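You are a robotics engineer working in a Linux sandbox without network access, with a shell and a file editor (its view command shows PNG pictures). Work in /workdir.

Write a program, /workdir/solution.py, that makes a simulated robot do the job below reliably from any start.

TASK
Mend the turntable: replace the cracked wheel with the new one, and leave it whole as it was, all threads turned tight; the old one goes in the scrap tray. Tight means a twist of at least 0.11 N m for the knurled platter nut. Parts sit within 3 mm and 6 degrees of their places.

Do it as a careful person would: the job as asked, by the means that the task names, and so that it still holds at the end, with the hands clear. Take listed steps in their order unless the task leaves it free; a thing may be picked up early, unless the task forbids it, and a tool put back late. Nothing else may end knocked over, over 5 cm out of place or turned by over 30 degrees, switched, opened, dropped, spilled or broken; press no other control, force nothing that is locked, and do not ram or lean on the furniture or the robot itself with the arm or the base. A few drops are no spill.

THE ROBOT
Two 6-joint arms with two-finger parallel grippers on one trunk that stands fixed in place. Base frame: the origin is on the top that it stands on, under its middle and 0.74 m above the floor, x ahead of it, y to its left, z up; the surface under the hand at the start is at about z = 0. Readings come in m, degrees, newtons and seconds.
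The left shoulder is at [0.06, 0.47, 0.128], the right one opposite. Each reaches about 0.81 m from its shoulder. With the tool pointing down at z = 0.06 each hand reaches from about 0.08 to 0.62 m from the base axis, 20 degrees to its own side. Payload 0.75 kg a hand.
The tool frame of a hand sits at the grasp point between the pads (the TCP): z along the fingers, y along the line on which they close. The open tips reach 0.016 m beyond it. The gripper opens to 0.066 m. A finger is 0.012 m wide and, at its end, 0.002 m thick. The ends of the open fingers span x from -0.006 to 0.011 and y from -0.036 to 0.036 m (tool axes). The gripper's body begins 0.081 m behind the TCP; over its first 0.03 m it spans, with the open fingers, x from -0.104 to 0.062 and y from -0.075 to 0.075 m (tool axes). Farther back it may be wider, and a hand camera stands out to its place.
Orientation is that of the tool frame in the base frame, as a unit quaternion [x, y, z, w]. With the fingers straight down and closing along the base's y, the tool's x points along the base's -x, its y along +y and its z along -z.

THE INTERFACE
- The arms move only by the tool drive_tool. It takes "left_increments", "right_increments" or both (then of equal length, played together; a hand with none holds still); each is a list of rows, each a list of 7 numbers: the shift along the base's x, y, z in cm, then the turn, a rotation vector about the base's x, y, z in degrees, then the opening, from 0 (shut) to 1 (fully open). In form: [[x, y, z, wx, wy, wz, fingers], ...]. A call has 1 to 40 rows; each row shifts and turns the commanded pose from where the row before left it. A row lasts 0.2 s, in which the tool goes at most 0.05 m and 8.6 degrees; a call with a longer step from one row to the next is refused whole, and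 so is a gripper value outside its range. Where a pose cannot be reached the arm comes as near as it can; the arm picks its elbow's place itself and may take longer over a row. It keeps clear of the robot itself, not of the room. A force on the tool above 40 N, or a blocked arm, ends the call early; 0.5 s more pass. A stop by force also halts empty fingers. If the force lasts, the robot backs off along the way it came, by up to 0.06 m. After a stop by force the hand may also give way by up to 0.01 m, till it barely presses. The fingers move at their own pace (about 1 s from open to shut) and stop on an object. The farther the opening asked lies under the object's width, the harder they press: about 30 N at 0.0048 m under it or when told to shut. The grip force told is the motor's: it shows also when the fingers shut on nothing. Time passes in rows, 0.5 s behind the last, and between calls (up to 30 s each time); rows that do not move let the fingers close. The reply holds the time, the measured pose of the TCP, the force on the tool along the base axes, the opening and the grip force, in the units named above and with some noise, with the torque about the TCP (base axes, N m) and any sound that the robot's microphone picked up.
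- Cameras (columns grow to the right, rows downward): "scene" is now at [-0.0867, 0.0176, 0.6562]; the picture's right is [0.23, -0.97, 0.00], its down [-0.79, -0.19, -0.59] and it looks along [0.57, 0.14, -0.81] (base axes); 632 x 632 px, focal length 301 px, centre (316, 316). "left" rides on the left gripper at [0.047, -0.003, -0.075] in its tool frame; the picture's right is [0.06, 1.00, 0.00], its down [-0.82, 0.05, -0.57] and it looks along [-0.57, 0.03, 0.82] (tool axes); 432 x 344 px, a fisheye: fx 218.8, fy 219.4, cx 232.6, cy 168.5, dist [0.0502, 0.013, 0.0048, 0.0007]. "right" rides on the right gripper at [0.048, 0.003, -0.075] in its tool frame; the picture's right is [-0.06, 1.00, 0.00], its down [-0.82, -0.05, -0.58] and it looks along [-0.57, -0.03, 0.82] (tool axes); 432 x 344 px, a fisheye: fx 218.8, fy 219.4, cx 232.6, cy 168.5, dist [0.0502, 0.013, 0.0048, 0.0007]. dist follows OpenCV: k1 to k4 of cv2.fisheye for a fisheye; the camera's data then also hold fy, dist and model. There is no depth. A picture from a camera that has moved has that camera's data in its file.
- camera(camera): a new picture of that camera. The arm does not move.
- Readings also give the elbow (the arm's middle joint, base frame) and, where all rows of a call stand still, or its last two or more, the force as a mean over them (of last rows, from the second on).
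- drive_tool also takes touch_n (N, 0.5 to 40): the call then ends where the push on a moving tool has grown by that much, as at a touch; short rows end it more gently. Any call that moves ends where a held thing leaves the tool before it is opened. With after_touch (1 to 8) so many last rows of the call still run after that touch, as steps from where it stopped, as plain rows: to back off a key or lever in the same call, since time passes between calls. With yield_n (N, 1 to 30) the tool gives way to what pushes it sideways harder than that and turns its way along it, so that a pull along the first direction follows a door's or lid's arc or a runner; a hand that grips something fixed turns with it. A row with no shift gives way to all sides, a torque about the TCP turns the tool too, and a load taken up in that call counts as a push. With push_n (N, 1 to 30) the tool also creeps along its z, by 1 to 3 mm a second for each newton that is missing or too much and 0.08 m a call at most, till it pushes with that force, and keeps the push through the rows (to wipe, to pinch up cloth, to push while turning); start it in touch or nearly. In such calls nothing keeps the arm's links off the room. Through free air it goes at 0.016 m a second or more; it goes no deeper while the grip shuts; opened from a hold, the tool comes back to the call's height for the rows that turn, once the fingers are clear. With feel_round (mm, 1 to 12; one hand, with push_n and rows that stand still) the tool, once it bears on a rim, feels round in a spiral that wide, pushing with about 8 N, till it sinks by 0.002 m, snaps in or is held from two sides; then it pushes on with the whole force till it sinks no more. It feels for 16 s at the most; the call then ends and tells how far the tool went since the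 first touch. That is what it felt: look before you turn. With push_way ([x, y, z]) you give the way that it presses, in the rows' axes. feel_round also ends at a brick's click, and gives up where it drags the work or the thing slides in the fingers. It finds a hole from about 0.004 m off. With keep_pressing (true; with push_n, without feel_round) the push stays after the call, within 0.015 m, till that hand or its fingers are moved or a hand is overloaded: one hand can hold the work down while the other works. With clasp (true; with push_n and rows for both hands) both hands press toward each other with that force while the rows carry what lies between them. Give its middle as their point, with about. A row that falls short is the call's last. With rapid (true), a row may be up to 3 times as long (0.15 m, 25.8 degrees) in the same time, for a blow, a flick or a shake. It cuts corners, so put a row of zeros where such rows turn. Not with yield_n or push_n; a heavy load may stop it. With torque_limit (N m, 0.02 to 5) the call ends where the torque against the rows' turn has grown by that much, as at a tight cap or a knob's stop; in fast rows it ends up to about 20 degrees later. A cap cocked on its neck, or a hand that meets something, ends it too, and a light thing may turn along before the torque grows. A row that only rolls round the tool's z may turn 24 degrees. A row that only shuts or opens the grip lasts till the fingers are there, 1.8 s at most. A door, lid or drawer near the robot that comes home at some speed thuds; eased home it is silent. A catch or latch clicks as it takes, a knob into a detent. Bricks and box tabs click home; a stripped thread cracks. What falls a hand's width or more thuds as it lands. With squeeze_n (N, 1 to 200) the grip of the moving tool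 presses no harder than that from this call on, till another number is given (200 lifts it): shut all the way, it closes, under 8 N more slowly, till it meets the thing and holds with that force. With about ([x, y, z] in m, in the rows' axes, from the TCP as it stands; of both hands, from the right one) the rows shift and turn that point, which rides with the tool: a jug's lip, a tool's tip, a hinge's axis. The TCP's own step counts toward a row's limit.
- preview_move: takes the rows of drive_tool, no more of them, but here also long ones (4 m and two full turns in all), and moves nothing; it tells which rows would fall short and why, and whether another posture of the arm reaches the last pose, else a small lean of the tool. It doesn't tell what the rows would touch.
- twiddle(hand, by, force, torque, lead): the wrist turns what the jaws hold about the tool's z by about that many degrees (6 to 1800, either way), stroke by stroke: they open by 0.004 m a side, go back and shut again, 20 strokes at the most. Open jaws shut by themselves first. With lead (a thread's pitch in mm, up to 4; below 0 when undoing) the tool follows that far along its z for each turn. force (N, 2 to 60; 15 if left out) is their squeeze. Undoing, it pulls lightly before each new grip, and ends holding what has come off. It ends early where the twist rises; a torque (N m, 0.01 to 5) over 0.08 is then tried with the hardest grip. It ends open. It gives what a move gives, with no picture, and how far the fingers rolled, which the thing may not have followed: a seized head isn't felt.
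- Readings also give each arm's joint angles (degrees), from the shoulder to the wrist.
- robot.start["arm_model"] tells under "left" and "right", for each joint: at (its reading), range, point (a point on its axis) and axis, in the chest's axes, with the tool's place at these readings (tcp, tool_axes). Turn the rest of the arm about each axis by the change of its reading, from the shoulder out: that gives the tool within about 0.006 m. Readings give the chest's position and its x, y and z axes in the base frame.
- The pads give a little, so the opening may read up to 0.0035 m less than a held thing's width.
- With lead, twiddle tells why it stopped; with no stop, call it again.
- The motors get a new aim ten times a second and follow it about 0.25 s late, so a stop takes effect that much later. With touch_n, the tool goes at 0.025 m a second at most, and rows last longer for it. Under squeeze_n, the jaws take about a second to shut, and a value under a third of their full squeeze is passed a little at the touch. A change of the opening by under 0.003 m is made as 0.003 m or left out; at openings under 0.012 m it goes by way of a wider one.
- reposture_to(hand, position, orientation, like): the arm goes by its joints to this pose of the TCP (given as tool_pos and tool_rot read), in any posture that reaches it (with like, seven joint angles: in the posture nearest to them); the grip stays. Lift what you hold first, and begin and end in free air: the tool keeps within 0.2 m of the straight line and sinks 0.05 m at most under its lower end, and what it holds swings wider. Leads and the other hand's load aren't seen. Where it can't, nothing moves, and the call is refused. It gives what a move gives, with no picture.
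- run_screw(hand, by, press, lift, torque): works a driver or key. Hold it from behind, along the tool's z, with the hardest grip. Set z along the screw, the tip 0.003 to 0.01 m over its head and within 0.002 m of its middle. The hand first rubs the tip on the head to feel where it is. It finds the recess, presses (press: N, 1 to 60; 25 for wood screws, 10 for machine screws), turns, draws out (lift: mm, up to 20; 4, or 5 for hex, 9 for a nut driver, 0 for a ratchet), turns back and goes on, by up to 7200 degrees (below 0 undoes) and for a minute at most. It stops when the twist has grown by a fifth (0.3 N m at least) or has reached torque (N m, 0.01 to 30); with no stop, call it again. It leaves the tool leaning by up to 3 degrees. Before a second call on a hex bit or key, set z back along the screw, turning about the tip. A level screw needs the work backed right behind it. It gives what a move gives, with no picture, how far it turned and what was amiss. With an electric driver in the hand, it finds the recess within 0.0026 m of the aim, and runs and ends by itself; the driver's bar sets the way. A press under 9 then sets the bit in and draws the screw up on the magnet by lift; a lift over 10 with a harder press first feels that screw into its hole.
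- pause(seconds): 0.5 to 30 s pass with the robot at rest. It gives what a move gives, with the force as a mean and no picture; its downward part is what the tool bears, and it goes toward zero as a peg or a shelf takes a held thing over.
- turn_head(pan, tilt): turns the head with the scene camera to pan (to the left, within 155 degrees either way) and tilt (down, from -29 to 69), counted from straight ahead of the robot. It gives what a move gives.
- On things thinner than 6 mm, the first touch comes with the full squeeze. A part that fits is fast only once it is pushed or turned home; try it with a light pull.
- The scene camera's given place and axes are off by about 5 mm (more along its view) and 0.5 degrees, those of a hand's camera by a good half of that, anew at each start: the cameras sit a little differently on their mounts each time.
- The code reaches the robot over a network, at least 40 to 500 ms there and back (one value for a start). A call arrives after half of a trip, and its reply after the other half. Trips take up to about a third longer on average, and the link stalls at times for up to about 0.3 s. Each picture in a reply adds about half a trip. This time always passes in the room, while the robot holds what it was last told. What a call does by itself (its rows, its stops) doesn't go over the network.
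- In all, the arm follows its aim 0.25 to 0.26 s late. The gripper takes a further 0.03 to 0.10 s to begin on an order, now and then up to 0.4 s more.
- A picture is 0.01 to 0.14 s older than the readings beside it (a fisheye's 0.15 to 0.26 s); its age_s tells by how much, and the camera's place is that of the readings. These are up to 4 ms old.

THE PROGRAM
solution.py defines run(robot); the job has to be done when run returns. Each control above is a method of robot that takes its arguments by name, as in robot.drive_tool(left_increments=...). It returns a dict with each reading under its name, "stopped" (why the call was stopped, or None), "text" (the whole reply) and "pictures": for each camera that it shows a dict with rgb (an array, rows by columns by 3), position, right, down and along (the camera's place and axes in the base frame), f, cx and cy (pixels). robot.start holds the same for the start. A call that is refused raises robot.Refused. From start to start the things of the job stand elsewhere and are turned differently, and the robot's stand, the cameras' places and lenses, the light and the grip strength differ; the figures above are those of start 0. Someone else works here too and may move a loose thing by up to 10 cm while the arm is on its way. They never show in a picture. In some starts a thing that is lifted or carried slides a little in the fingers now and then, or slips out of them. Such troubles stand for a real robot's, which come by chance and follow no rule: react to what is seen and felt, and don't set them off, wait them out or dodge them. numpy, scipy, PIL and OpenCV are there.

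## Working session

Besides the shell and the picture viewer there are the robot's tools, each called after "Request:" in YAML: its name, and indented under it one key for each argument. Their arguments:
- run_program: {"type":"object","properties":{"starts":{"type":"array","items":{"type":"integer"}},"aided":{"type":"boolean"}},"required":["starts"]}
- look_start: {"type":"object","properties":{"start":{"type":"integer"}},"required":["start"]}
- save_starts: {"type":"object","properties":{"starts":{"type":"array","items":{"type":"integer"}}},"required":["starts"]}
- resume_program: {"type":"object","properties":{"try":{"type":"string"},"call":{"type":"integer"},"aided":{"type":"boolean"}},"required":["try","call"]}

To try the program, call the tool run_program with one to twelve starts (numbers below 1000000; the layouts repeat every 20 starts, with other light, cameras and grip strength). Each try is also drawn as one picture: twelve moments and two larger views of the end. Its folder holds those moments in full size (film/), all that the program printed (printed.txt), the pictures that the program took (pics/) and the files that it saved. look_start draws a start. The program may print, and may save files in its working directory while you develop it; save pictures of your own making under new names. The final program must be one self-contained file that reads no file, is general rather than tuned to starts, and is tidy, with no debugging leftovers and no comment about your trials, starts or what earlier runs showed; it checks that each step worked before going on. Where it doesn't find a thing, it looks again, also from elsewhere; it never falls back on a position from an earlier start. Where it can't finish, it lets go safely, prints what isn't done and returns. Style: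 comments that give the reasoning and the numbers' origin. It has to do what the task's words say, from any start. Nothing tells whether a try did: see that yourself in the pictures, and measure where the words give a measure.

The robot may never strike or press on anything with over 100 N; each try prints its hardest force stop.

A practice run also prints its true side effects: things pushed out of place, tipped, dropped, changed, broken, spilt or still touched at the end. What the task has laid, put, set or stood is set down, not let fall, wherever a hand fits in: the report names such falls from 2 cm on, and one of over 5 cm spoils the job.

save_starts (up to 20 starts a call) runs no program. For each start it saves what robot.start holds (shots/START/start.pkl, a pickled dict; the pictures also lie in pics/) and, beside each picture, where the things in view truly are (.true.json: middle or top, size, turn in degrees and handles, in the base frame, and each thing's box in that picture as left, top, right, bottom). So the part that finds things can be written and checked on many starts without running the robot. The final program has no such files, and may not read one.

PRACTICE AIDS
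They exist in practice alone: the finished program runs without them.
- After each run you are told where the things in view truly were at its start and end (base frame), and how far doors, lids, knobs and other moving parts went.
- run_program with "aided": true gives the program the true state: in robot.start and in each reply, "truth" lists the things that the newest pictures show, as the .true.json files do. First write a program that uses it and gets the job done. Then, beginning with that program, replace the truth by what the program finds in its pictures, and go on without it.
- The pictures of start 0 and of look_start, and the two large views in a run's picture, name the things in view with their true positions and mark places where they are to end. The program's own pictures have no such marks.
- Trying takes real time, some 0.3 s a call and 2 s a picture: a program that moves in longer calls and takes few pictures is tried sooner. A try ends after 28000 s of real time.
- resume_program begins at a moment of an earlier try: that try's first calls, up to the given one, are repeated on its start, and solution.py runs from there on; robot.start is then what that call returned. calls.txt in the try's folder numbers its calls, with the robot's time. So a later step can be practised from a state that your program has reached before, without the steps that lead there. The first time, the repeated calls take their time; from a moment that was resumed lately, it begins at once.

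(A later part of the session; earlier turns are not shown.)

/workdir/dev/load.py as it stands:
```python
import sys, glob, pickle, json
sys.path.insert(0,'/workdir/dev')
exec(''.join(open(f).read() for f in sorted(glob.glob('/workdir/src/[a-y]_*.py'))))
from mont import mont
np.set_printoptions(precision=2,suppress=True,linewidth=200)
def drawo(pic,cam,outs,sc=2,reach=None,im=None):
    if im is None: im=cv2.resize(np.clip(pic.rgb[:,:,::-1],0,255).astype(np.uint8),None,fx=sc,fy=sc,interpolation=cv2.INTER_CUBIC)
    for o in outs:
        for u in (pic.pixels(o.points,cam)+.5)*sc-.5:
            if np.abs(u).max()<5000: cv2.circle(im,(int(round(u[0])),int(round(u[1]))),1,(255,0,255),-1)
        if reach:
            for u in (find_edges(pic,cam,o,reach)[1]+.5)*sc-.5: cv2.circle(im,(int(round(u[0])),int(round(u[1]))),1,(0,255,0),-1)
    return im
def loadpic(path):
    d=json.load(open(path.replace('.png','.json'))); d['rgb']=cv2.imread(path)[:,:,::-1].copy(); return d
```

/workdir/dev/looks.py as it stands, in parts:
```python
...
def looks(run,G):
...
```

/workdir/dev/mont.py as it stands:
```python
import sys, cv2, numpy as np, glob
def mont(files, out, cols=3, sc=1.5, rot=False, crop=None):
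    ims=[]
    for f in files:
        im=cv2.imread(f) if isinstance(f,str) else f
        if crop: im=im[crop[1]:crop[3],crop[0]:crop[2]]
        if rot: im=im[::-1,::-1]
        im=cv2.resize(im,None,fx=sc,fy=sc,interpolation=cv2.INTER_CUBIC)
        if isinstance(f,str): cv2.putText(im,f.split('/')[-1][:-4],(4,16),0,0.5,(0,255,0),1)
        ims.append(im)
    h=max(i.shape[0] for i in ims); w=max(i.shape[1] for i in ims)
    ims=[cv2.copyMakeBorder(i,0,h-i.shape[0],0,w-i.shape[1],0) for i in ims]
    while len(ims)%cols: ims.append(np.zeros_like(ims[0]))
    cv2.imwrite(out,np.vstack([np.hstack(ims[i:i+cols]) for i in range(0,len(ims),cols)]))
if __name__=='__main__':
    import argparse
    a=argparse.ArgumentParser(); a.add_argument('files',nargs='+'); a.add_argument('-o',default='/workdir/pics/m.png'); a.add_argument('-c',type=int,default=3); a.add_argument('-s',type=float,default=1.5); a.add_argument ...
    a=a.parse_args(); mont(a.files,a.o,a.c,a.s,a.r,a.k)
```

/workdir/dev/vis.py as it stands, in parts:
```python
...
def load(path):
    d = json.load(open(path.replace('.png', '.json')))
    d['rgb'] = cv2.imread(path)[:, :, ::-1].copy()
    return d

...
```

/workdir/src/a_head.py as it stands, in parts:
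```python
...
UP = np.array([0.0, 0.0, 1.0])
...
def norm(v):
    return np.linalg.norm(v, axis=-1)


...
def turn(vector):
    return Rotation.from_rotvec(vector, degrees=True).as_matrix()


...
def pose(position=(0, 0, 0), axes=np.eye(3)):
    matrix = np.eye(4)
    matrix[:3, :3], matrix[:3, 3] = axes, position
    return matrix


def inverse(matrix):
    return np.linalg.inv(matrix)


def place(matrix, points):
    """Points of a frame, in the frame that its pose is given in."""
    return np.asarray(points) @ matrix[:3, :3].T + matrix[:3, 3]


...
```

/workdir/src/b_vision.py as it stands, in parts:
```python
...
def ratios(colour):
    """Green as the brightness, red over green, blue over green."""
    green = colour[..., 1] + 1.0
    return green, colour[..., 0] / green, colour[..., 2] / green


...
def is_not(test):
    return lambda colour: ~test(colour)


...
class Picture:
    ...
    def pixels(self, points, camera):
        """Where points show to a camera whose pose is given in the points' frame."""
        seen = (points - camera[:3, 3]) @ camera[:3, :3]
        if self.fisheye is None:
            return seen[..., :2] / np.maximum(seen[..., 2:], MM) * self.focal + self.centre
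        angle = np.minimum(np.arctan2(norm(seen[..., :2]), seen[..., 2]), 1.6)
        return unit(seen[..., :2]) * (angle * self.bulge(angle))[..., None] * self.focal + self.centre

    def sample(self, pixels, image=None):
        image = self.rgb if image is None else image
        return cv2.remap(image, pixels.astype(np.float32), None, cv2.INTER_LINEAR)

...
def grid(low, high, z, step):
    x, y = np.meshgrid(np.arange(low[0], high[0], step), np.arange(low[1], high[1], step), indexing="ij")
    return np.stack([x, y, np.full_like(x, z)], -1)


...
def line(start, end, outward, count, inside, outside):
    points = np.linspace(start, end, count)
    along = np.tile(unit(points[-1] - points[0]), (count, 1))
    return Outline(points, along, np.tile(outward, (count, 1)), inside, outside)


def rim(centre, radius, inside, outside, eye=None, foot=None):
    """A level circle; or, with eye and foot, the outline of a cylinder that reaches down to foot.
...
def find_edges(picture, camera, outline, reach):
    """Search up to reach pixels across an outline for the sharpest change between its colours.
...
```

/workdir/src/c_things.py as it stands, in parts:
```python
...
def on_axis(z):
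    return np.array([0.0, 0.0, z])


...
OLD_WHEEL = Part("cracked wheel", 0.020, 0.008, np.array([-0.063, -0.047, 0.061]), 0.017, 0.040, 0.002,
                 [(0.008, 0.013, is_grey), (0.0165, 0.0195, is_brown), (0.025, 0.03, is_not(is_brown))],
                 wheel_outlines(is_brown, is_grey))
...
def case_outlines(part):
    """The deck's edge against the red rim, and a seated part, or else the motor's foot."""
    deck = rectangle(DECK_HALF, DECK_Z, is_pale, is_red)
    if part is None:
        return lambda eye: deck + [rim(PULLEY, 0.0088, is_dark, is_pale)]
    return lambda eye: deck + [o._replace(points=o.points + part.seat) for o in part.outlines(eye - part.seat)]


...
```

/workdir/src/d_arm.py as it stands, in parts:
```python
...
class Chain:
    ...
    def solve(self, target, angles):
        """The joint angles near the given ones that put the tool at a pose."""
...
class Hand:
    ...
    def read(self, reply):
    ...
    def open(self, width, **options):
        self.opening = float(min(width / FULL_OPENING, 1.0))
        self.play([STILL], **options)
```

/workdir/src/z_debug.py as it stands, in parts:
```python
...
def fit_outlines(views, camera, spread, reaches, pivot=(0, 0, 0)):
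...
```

View /workdir/pics/m.png

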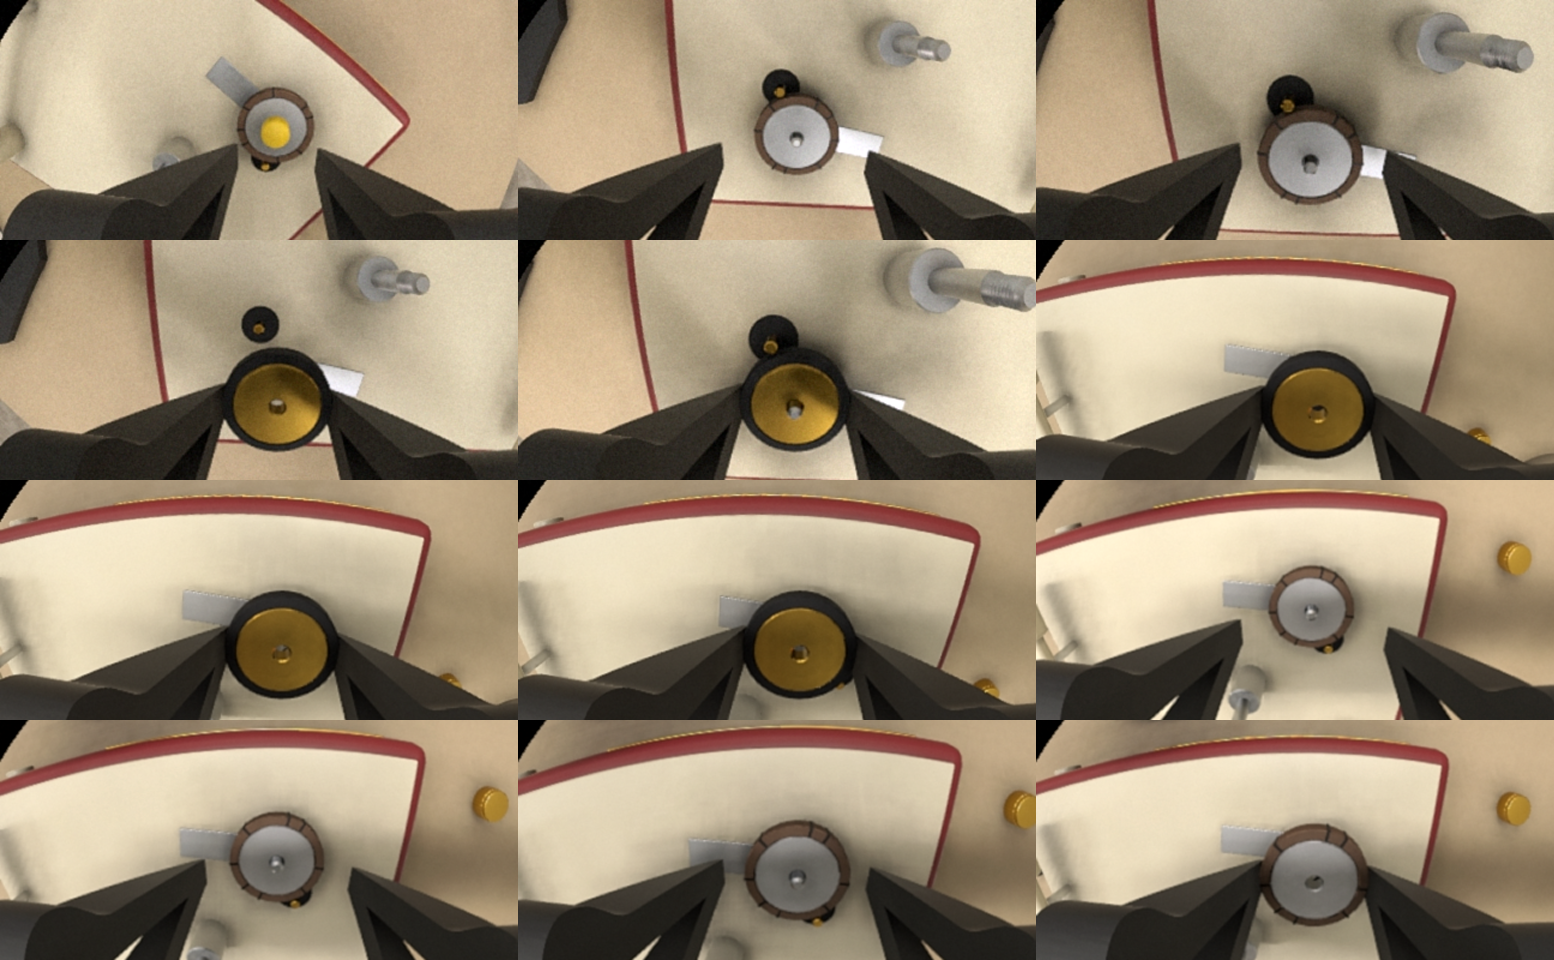

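```bash
cd /workdir && cat dev/ba2.py | head -70; cat > /tmp/t.py <<'E'
exec(open('/workdir/dev/load.py').read())
from looks import looks
ims=[]
for r,ns in (('011_start0',(145,148)),('011_start16',(160,108)),('011_start5',None),('011_start17',(105,111))):
    L=looks(r,globals())
    if ns is None: print([(n,L[n]['who']) for n in L]); continue
    for n in ns:
        p=L[n]['pic']; cam=inverse(L[n]['case'])@p.camera
        f=fit_outlines([(p,case_outlines(OLD_WHEEL))],cam,(.01,)*3+(3,)*3,(20,12,7,4,2),cam[:3,3])
        pts=grid((-.10,-.08),(0.01,.03),0.059,0.0002)
        im=p.sample(p.pixels(pts,f.camera))
        im=np.clip(im,0,255).astype(np.uint8)[:,:,::-1].transpose(1,0,2)[::-1].copy()
        for k in range(0,550,50): cv2.line(im,(k,0),(k,8),(0,0,255)); cv2.line(im,(0,k),(8,k),(0,0,255))
        ims.append(im)
        for z in (.07,): print(r,n,[ (np.array(ratios(p.sample(p.pixels(np.array([[q]]),f.camera))))).ravel() for q in ([-.026,.006,.072],[-.035,-.053,.06],[-.05,0,.058])])
cv2.imwrite('/workdir/pics/m.png',np.vstack([np.hstack(ims[i:i+3]) for i in range(0,6,3)]))
E
python3 /tmp/t.py
```

```text
exec(open('/workdir/dev/load.py').read())
from scipy.optimize import least_squares
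F=pickle.load(open('dev/fing.pkl','rb')); S=F['S']/1000
def finger_outlines(w):
    out=[]
    for s in (1,-1):
        f=lambda p:(p+[0,w/2,0])*[1,s,1]
        out+=[line(f(S[0]),f(S[1]),np.array([0,-s,0.]),30,is_dark,is_not(is_dark)),line(f(S[2]),f(S[3]),UP,5,is_dark,is_not(is_dark)),line(f(S[4]),f(S[5]),np.array([1.,0,0]),20,is_dark,is_not(is_dark))]
    return out
def cover(pic,mount,w):
    for s in(1,-1):
        P=np.array([[-30,8,-60],[-22,6,-43],[-1,0,16],[10,0,16],[10,2,16],[17.3,19,-23],[26,24,-28],[28,60,-40],[0,90,-70]])/1000
        P=(P+[0,w/2,0])*[1,s,1]; P=np.concatenate([np.linspace(a,b,6) for a,b in zip(P,np.roll(P,-1,0))])
        u=np.round(pic.pixels(P,mount)).astype(np.int32); cv2.fillPoly(pic.clear,[u],0); cv2.polylines(pic.clear,[u],True,0,3)
M=dict(a=.122,b=.092,zd=.058,px=-.026,py=0,rm=.0815,zm=.086,rh=.019,zh=.105,rn=.0118,zn=.119,zb=.106,zf=.086)
def outs(M,eye):
    a,b,z=M['a'],M['b'],M['zd']; o=[]
    for s in(1,-1):
        o+=[line([-.11,s*b,z],[.11,s*b,z],np.array([0,s,0.]),45,is_pale,is_red),line([s*a,-.08,z],[s*a,.08,z],np.array([s,0,0.]),33,is_pale,is_red)]
    c=lambda z:np.array([M['px'],M['py'],z])
    return o+[rim(c(M['zm']),M['rm'],is_mat,is_pale),rim(c(M['zh']),M['rh'],is_pale,is_mat,eye,M['zf']),rim(c(M['zn']),M['rn'],is_gold,is_not(is_gold),eye,M['zb'])]
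V=[]
for f in sorted(glob.glob('runs/00[67]_*/log.pkl')):
    D=pickle.load(open(f,'rb')); L=D['log']; st=int(f.split('start')[1].split('/')[0]); h='left'
    T=D.get('T') or {t['name']:t for t in json.load(open(f'shots/{st%20}/pics/000_scene.true.json'))['things']}
    case=pose(at_height(T['turntable case']['centre'],0),turn(T['turntable case']['yaw']*UP))
    E=[e for e in L if e['pic'] is not None and e['side']==h]
    Ef=[e for e in E if e['tag']=='fing']; g=colour_gains(Picture(Ef[0]['pic']))
    c0=pose(F['NOM'][h][1],F['NOM'][h][0])
    mount=fit_outlines([(Picture(e['pic'],g),lambda eye,w=e['r'][h+'_grip_width']:finger_outlines(w)) for e in (Ef if len(Ef)>1 else E)],c0,[.003]*3+[.3]*3,(25,14,8,4,2,2),c0[:3,3]).camera
    for e in E:
        if e['tag']=='fing': continue
        p=Picture(e['pic'],g); cover(p,mount,e['r'][h+'_grip_width'])
        tool=pose(e['r'][h+'_tool_pos'],Rotation.from_quat(e['r'][h+'_tool_rot']).as_matrix())
        cam=inverse(case)@tool@mount
        fit=fit_outlines([(p,lambda eye:outs(M,eye))],cam,[.01]*3+[3]*3,(32,20,12,7,4,2),cam[:3,3])
        V.append(dict(st=st,p=p,cam=fit.camera,fit=fit,tool=tool,mount=mount,case=case,q=e['r']['left_joint angles'],tag=e['tag'],rep=inverse(tool)@p.camera))
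print([(v['fit'].points,round(v['fit'].share,2)) for v in V])
FREE=['b','zd','px','py','rm','zm','rh','zn','rn','zb','zf']
for it in range(8):
    A=np.zeros((len(FREE),)*2); B=np.zeros(len(FREE))
    for v in V:
        p=v['p']; cam=v['cam']=fit_outlines([(p,lambda eye:outs(M,eye))],v['cam'],[.01]*3+[3]*3,(2,2),v['cam'][:3,3]).camera
        O=outs(M,cam[:3,3]); ed=[find_edges(p,cam,o,2) for o in O]
        idx=[[int(np.argmin(norm(o.points-q))) for q in e[0]] for o,e in zip(O,ed)]
        def res(z):
            m=dict(M); m.update({k:M[k]+d for k,d in zip(FREE,z)}); c=pose(z[-6:-3],turn(z[-3:]*300))@cam
            return np.concatenate([np.sum((p.pixels(o.points[i],c)-e[1])*e[2],1) for o,i,e in zip(outs(m,cam[:3,3]),idx,ed)])
        n=len(FREE)+6; r=res(np.zeros(n)); J=np.stack([(res(d)-r)/1e-7 for d in np.eye(n)*1e-7],-1); J[abs(J)>1e5]=0
        w=1/(1+(r/.4)**2); H=J.T@(J*w[:,None]); gg=J.T@(r*w); k=len(FREE); K=H[:k,k:]@np.linalg.inv(H[k:,k:])
        A+=H[:k,:k]-K@H[k:,:k]; B+=gg[:k]-K@gg[k:]
    d=-np.linalg.solve(A,B)
    for k,x in zip(FREE,d): M[k]+=x
    print({k:round(float(x)*1000,2) for k,x in M.items()})
pickle.dump([{k:x for k,x in v.items() if k not in('p','fit')} for v in V],open('dev/ba2.pkl','wb'))
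ims=[]
for i in(1,12,64,76):
    im=drawo(V[i]['p'],V[i]['cam'],outs(M,V[i]['cam'][:3,3]),reach=2); im[cv2.resize(V[i]['p'].clear,None,fx=2,fy=2)<.5,0]=120; ims.append(im)
mont(ims,'pics/m.png',2,1)
011_start0 145 [array([138.93,   1.01,   0.96], dtype=float32), array([256.8 ,   1.  ,   1.02], dtype=float32), array([179.46,   1.08,   0.86], dtype=float32)]
011_start0 148 [array([138.3 ,   1.02,   0.95], dtype=float32), array([239.68,   1.02,   1.02], dtype=float32), array([137.61,   1.06,   0.81], dtype=float32)]
011_start16 160 [array([91.42,  1.  ,  0.92], dtype=float32), array([151.23,   1.02,   0.95], dtype=float32), array([161.45,   1.06,   0.83], dtype=float32)]
011_start16 108 [array([183.36,   1.02,   0.96], dtype=float32), array([250.73,   1.04,   1.  ], dtype=float32), array([163.77,   1.07,   0.84], dtype=float32)]
[(21, 'remove_nut/see_case/look'), (25, 'see_part/see_case/look'), (27, 'see_part/see_case/look'), (62, 'remove_nut/lifted/look'), (75, 'see_part/see_case/look'), (77, 'see_part/see_case/look'), (81, 'take/lifted/look'), (97, 'remove_cap/see_case/look'), (104, 'see_part/see_case/look'), (106, 'see_part/see_case/look'), (132, 'remove_cap/lifted/look'), (147, 'see_part/see_case/look'), (150, 'see_part/see_case/look'), (156, 'take/lifted/look'), (172, 'reach_round/see_part/look'), (175, 'reach_round/see_part/look'), (178, 'reach_round/see_part/look'), (182, 'take/lifted/look'), (185, 'scrap_wheel/see_tray/look'), (201, 'reach_round/see_part/look'), (204, 'reach_round/see_part/look'), (206, 'reach_round/see_part/look'), (210, 'take/lifted/look'), (227, 'reach_round/see_part/look'), (230, 'reach_round/see_part/look'), (232, 'reach_round/see_part/look'), (237, 'take/lifted/look'), (240, 'look/see_case/look'), (242, 'look/see_case/look'), (253, 'look/see_case/look')]
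011_start17 105 [array([159.  ,   1.01,   0.98], dtype=float32), array([197.66,   1.  ,   0.98], dtype=float32), array([173.71,   1.08,   0.84], dtype=float32)]
011_start17 111 [array([131.32,   1.03,   0.95], dtype=float32), array([222.69,   1.  ,   0.98], dtype=float32), array([152.72,   1.09,   0.84], dtype=float32)]
```

View /workdir/pics/m.png

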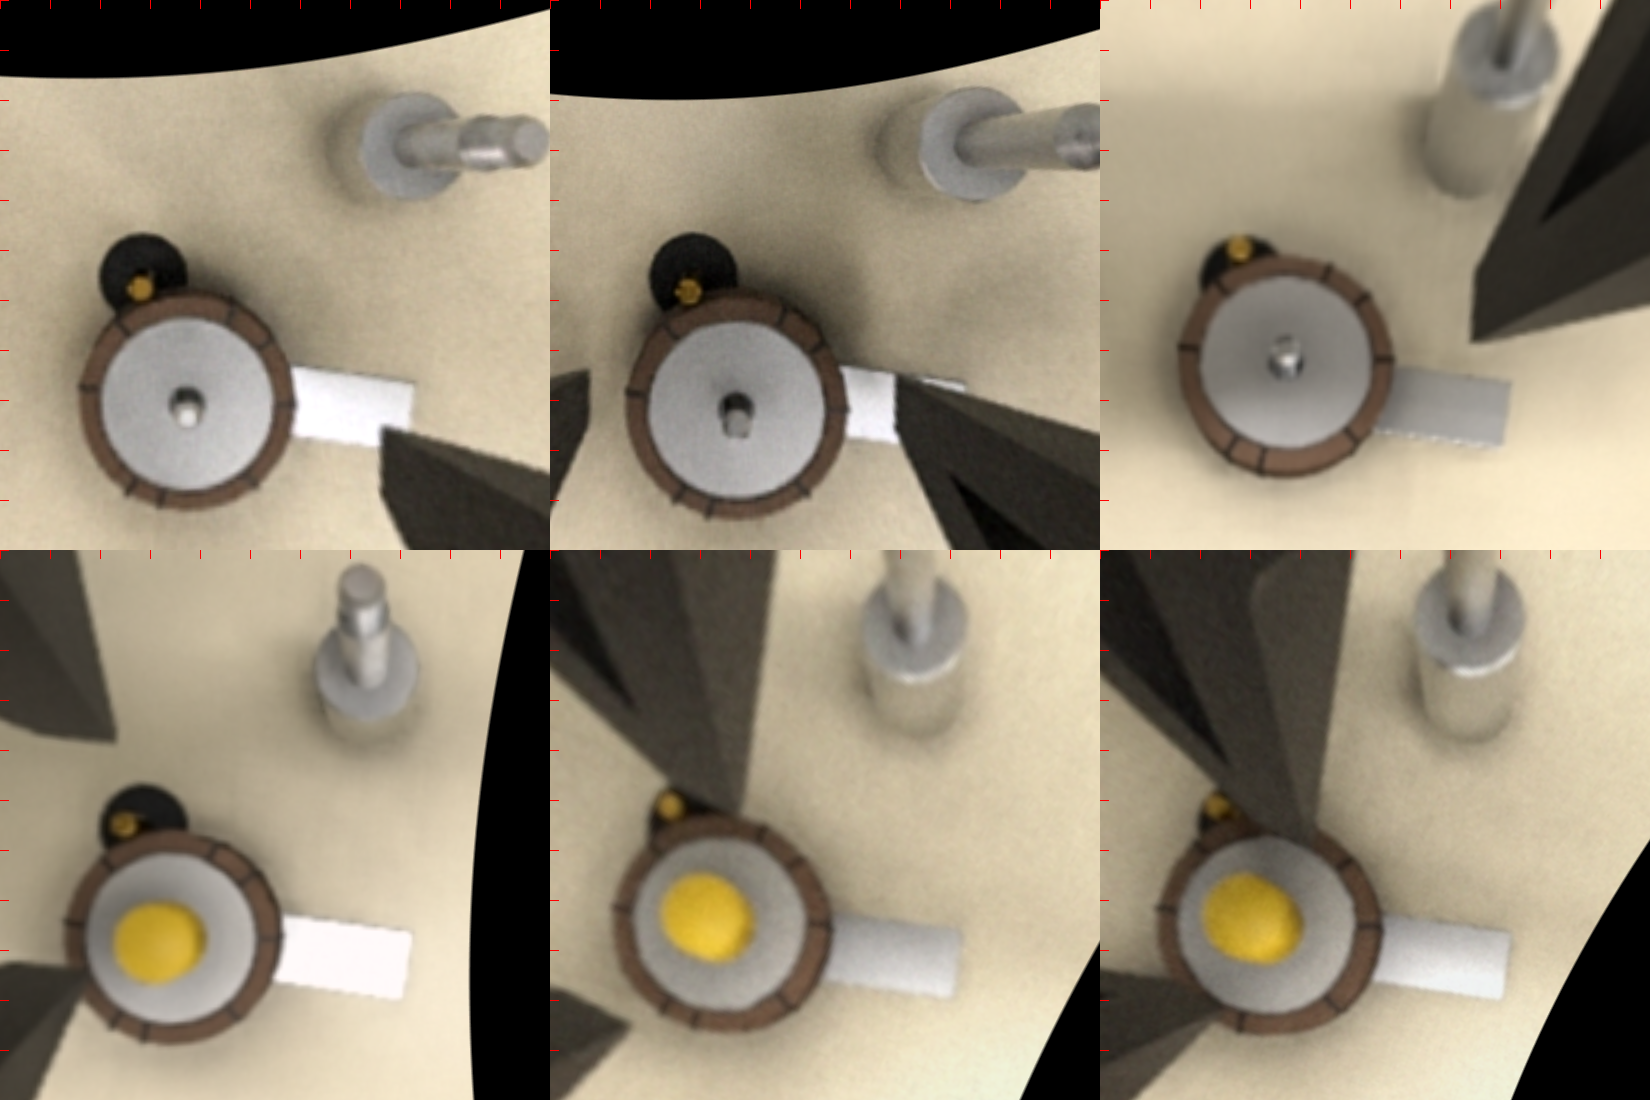

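```bash
cd /workdir && cat > dev/ba3.py <<'E'
exec(open('/workdir/dev/load.py').read())
from looks import looks
def is_steel(c):
    g,r,b=ratios(c); return (g>60)&(b>.89)&(r<1.12)
def is_cream(c):
    g,r,b=ratios(c); return (g>60)&(b<.89)&(b>.66)&(r<1.25)
M=dict(a=.122,b=.0917,zd=.058,px=-.0717,py=-.0259,pz=.0585,pr=.0088,wx=-.063,wy=-.047,wr=.02,wz=.069,wf=.061,dr=.0158,dz=.069,cx=-.026,cy=0,cz=.079,cr=.008,
       lx=-.018,ly=-.053,la=-.14,lw=.007,lz=.06,kr=.0068,kz=.079,kf=.0695)
def outs(M,eye,kind):
    a,b,z=M['a'],M['b'],M['zd']; o=[]; A=np.array
    for s in(1,-1):
        o+=[line([-.11,s*b,z],[.11,s*b,z],A([0,s,0.]),90,is_pale,is_red),line([s*a,-.08,z],[s*a,.08,z],A([s,0,0.]),66,is_pale,is_red)]
    o+=[rim(A([M['px'],M['py'],M['pz']]),M['pr'],is_dark,is_pale),rim(A([M['cx'],M['cy'],M['cz']]),M['cr'],is_steel,is_cream)]
    e=A([M['lx'],M['ly'],M['lz']]); d=A([np.cos(M['la']),np.sin(M['la']),0]); n=np.cross(UP,d)
    o+=[line(e+s*M['lw']*n-.002*d,e+s*M['lw']*n-.02*d,s*n,10,is_steel,is_cream) for s in(1,-1)]+[line(e-.005*n,e+.005*n,d,6,is_steel,is_cream)]
    c=lambda z:A([M['wx'],M['wy'],z])
    if 'w' in kind: o+=[rim(c(M['wz']),M['wr'],is_brown,is_not(is_brown),eye,M['wf']),rim(c(M['dz']),M['dr'],is_grey,is_brown)]
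    if 'k' in kind: o+=[rim(c(M['kz']),M['kr'],is_gold,is_not(is_gold),eye,M['kf'])]
    return o
V=[]
for r,ns in (('011_start0',dict(wk=(97,104,106),w=(128,145,148),n=(153,236,239,253))),('011_start5',dict(wk=(97,104,106),w=(132,147,150),n=(156,))),('011_start16',dict(wk=(101,108,111,114,117,119),w=(145,160,163,166))),('011_start17',dict(wk=(105,109,111)))):
    L=looks(r,globals())
    for kind,nn in ns.items():
      for n in nn:
        p=L[n]['pic']; cam=inverse(L[n]['case'])@p.camera
        if kind=='n':
            h=inverse(L[n]['mount'])@L[n]['hold']; u=p.pixels(place(h,np.concatenate([rim(on_axis(z),.0225,0,0).points for z in(0,.008)])),np.eye(4))
            cv2.fillConvexPoly(p.clear,cv2.convexHull(u.astype(np.int32)),0)
        f=fit_outlines([(p,lambda e:outs(M,e,kind))],cam,(.01,)*3+(3,)*3,(32,20,12,7,4,2) if kind!='n' else (8,4,2),cam[:3,3])
        V.append(dict(p=p,cam=f.camera,kind=kind,r=r,n=n,L=L[n])); print(r,n,f.points,round(f.share,2),end='; ')
FREE=[k for k in M if k not in('a','zd','b')]
for it in range(8):
    A=np.eye(len(FREE))/np.array([.003 if k!='la' else .1 for k in FREE])**2*.1; B=np.zeros(len(FREE))
    for v in V:
        p=v['p']; kd=v['kind']; cam=v['cam']=fit_outlines([(p,lambda eye:outs(M,eye,kd))],v['cam'],[.01]*3+[3]*3,(3,2),v['cam'][:3,3]).camera
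        O=outs(M,cam[:3,3],kd); ed=[find_edges(p,cam,o,3 if it<4 else 2) for o in O]
        idx=[[int(np.argmin(norm(o.points-q))) for q in e[0]] for o,e in zip(O,ed)]
        N=[len(o.points) for o in O]
        def res(z):
            m=dict(M); m.update({k:M[k]+d for k,d in zip(FREE,z)}); c=pose(z[-6:-3],turn(z[-3:]*300))@cam
            return np.concatenate([np.sum((p.pixels(o.points[i],c)-e[1])*e[2],1) for o,i,e in zip(outs(m,cam[:3,3],kd),idx,ed)])
        n=len(FREE)+6; r=res(np.zeros(n)); J=np.stack([(res(d)-r)/1e-7 for d in np.eye(n)*1e-7],-1); J[abs(J)>1e5]=0
        w=1/(1+(r/.4)**2); H=J.T@(J*w[:,None]); gg=J.T@(r*w); k=len(FREE); K=H[:k,k:]@np.linalg.inv(H[k:,k:])
        A+=H[:k,:k]-K@H[k:,:k]; B+=gg[:k]-K@gg[k:]; v['rms']=np.median(abs(r))
    d=-np.linalg.solve(A,B)
    for k,x in zip(FREE,d): M[k]+=x
print({k:round(float(x)*1000,2) for k,x in M.items()})
print(dict(zip(FREE,np.round(np.sqrt(np.diag(np.linalg.inv(A)))*400,2).tolist())))
for v in V:
    t=v['cam']@inverse(v['L']['mount']); print(v['r'],v['n'],round(v['rms'],2),t[:3,3]*1000,np.degrees(t[:2,2]), place(t,v['L']['hold'][:3,3])*1000 if v['kind']=='n' else '')
mont([drawo(V[i]['p'],V[i]['cam'],outs(M,V[i]['cam'][:3,3],V[i]['kind']),reach=2)[:420] for i in(1,5,8,9,18,25)],'pics/m.png',2,.9)
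E
python3 dev/ba3.py
```

```text
011_start0 97 216 0.47; 011_start0 104 272 0.81; 011_start0 106 161 0.6; 011_start0 128 139 0.7; 011_start0 145 196 0.71; 011_start0 148 130 0.5; 011_start0 153 83 0.71; 011_start0 236 77 0.66; 011_start0 239 83 0.7; 011_start0 253 57 0.49; 011_start5 97 257 0.5; 011_start5 104 238 0.68; 011_start5 106 170 0.6; 011_start5 132 115 0.53; 011_start5 147 271 0.67; 011_start5 150 222 0.61; 011_start5 156 129 0.66; 011_start16 101 257 0.5; 011_start16 108 213 0.63; 011_start16 111 169 0.52; 011_start16 114 145 0.46; 011_start16 117 150 0.48; 011_start16 119 145 0.53; 011_start16 145 92 0.38; 011_start16 160 243 0.6; 011_start16 163 223 0.58; 011_start16 166 204 0.55; 011_start17 105 212 0.62; 011_start17 109 186 0.58; 011_start17 111 157 0.55; {'a': 122.0, 'b': 91.7, 'zd': 58.0, 'px': -72.04, 'py': -25.77, 'pz': 58.02, 'pr': 8.85, 'wx': -63.57, 'wy': -46.7, 'wr': 19.98, 'wz': 67.8, 'wf': 61.24, 'dr': 15.7, 'dz': 68.14, 'cx': -26.94, 'cy': 0.34, 'cz': 79.15, 'cr': 8.9, 'lx': -19.34, 'ly': -53.12, 'la': -142.33, 'lw': 6.66, 'lz': 59.03, 'kr': 6.75, 'kz': 77.72, 'kf': 68.72}
{'px': 0.08, 'py': 0.06, 'pz': 0.11, 'pr': 0.02, 'wx': 0.08, 'wy': 0.04, 'wr': 0.02, 'wz': 0.1, 'wf': 0.12, 'dr': 0.02, 'dz': 0.09, 'cx': 0.11, 'cy': 0.09, 'cz': 0.12, 'cr': 0.02, 'lx': 0.09, 'ly': 0.05, 'la': 2.31, 'lw': 0.02, 'lz': 0.1, 'kr': 0.02, 'kz': 0.11, 'kf': 0.13}
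011_start0 97 0.18 [  45.64 -123.64  185.92] [-1.09  2.27] 
011_start0 104 0.12 [-64.68 -46.66 122.33] [-0.25  0.83] 
011_start0 106 0.14 [-64.47 -44.32  89.55] [0.19 1.  ] 
011_start0 128 0.15 [-67.49 -43.78  97.54] [ 0.24 -0.2 ] 
011_start0 145 0.13 [-64.56 -47.2  108.91] [ 0.19 -1.28] 
011_start0 148 0.17 [-62.62 -48.65  81.7 ] [ 0.03 -1.18] 
011_start0 153 0.1 [-65.03 -49.35 106.19] [ 0.51 -0.74] [-64.91 -47.93  89.63]
011_start0 236 0.09 [-63.72 -49.18 108.72] [ 0.63 -0.8 ] [-63.45 -47.15  91.57]
011_start0 239 0.11 [-63.53 -49.11  99.82] [ 0.3  -0.54] [-63.35 -47.11  82.5 ]
011_start0 253 0.14 [-63.44 -49.87  76.4 ] [-0.09 -0.65] [-63.38 -47.89  59.06]
011_start5 97 0.11 [109.35 -59.62 178.99] [-2.63  0.98] 
011_start5 104 0.1 [-66.66 -44.7  121.78] [-0.17  0.22] 
011_start5 106 0.13 [-65.66 -44.43  91.1 ] [-0.34 -0.13] 
011_start5 132 0.1 [-67.   -45.97  98.79] [-0.18 -1.43] 
011_start5 147 0.12 [-64.95 -43.52 109.71] [ 1.09 -0.5 ] 
011_start5 150 0.16 [-63.27 -44.8   81.85] [ 0.19 -0.29] 
011_start5 156 0.05 [-64.92 -44.76 105.45] [ 0.31 -0.73] [-64.83 -47.06  89.71]
011_start16 101 0.12 [109.05 -20.12 187.53] [-2.44  4.65] 
011_start16 108 0.1 [-69.24 -31.9  121.65] [-0.03  0.43] 
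011_start16 111 0.1 [-68.1  -48.65 109.71] [1.29 0.64] 
011_start16 114 0.21 [-64.81 -49.31 106.45] [0.28 0.66] 
011_start16 117 0.19 [-66.04 -48.57 104.49] [-0.26  1.83] 
011_start16 119 0.11 [-64.65 -49.98  90.02] [0.39 3.19] 
011_start16 145 0.3 [-69.92 -40.67  97.03] [-1.31  2.12] 
011_start16 160 0.11 [-64.89 -46.05 109.13] [0.13 3.76] 
011_start16 163 0.11 [-64.2  -44.95  95.65] [0.29 2.68] 
011_start16 166 0.13 [-63.08 -44.79  81.68] [0.07 2.66] 
011_start17 105 0.13 [-62.54 -49.94 122.97] [-0.    0.98] 
011_start17 109 0.15 [-64.84 -42.65 105.92] [-0.02 -0.74] 
011_start17 111 0.13 [-67.72 -44.39  91.49] [-0.07 -0.78] 
```

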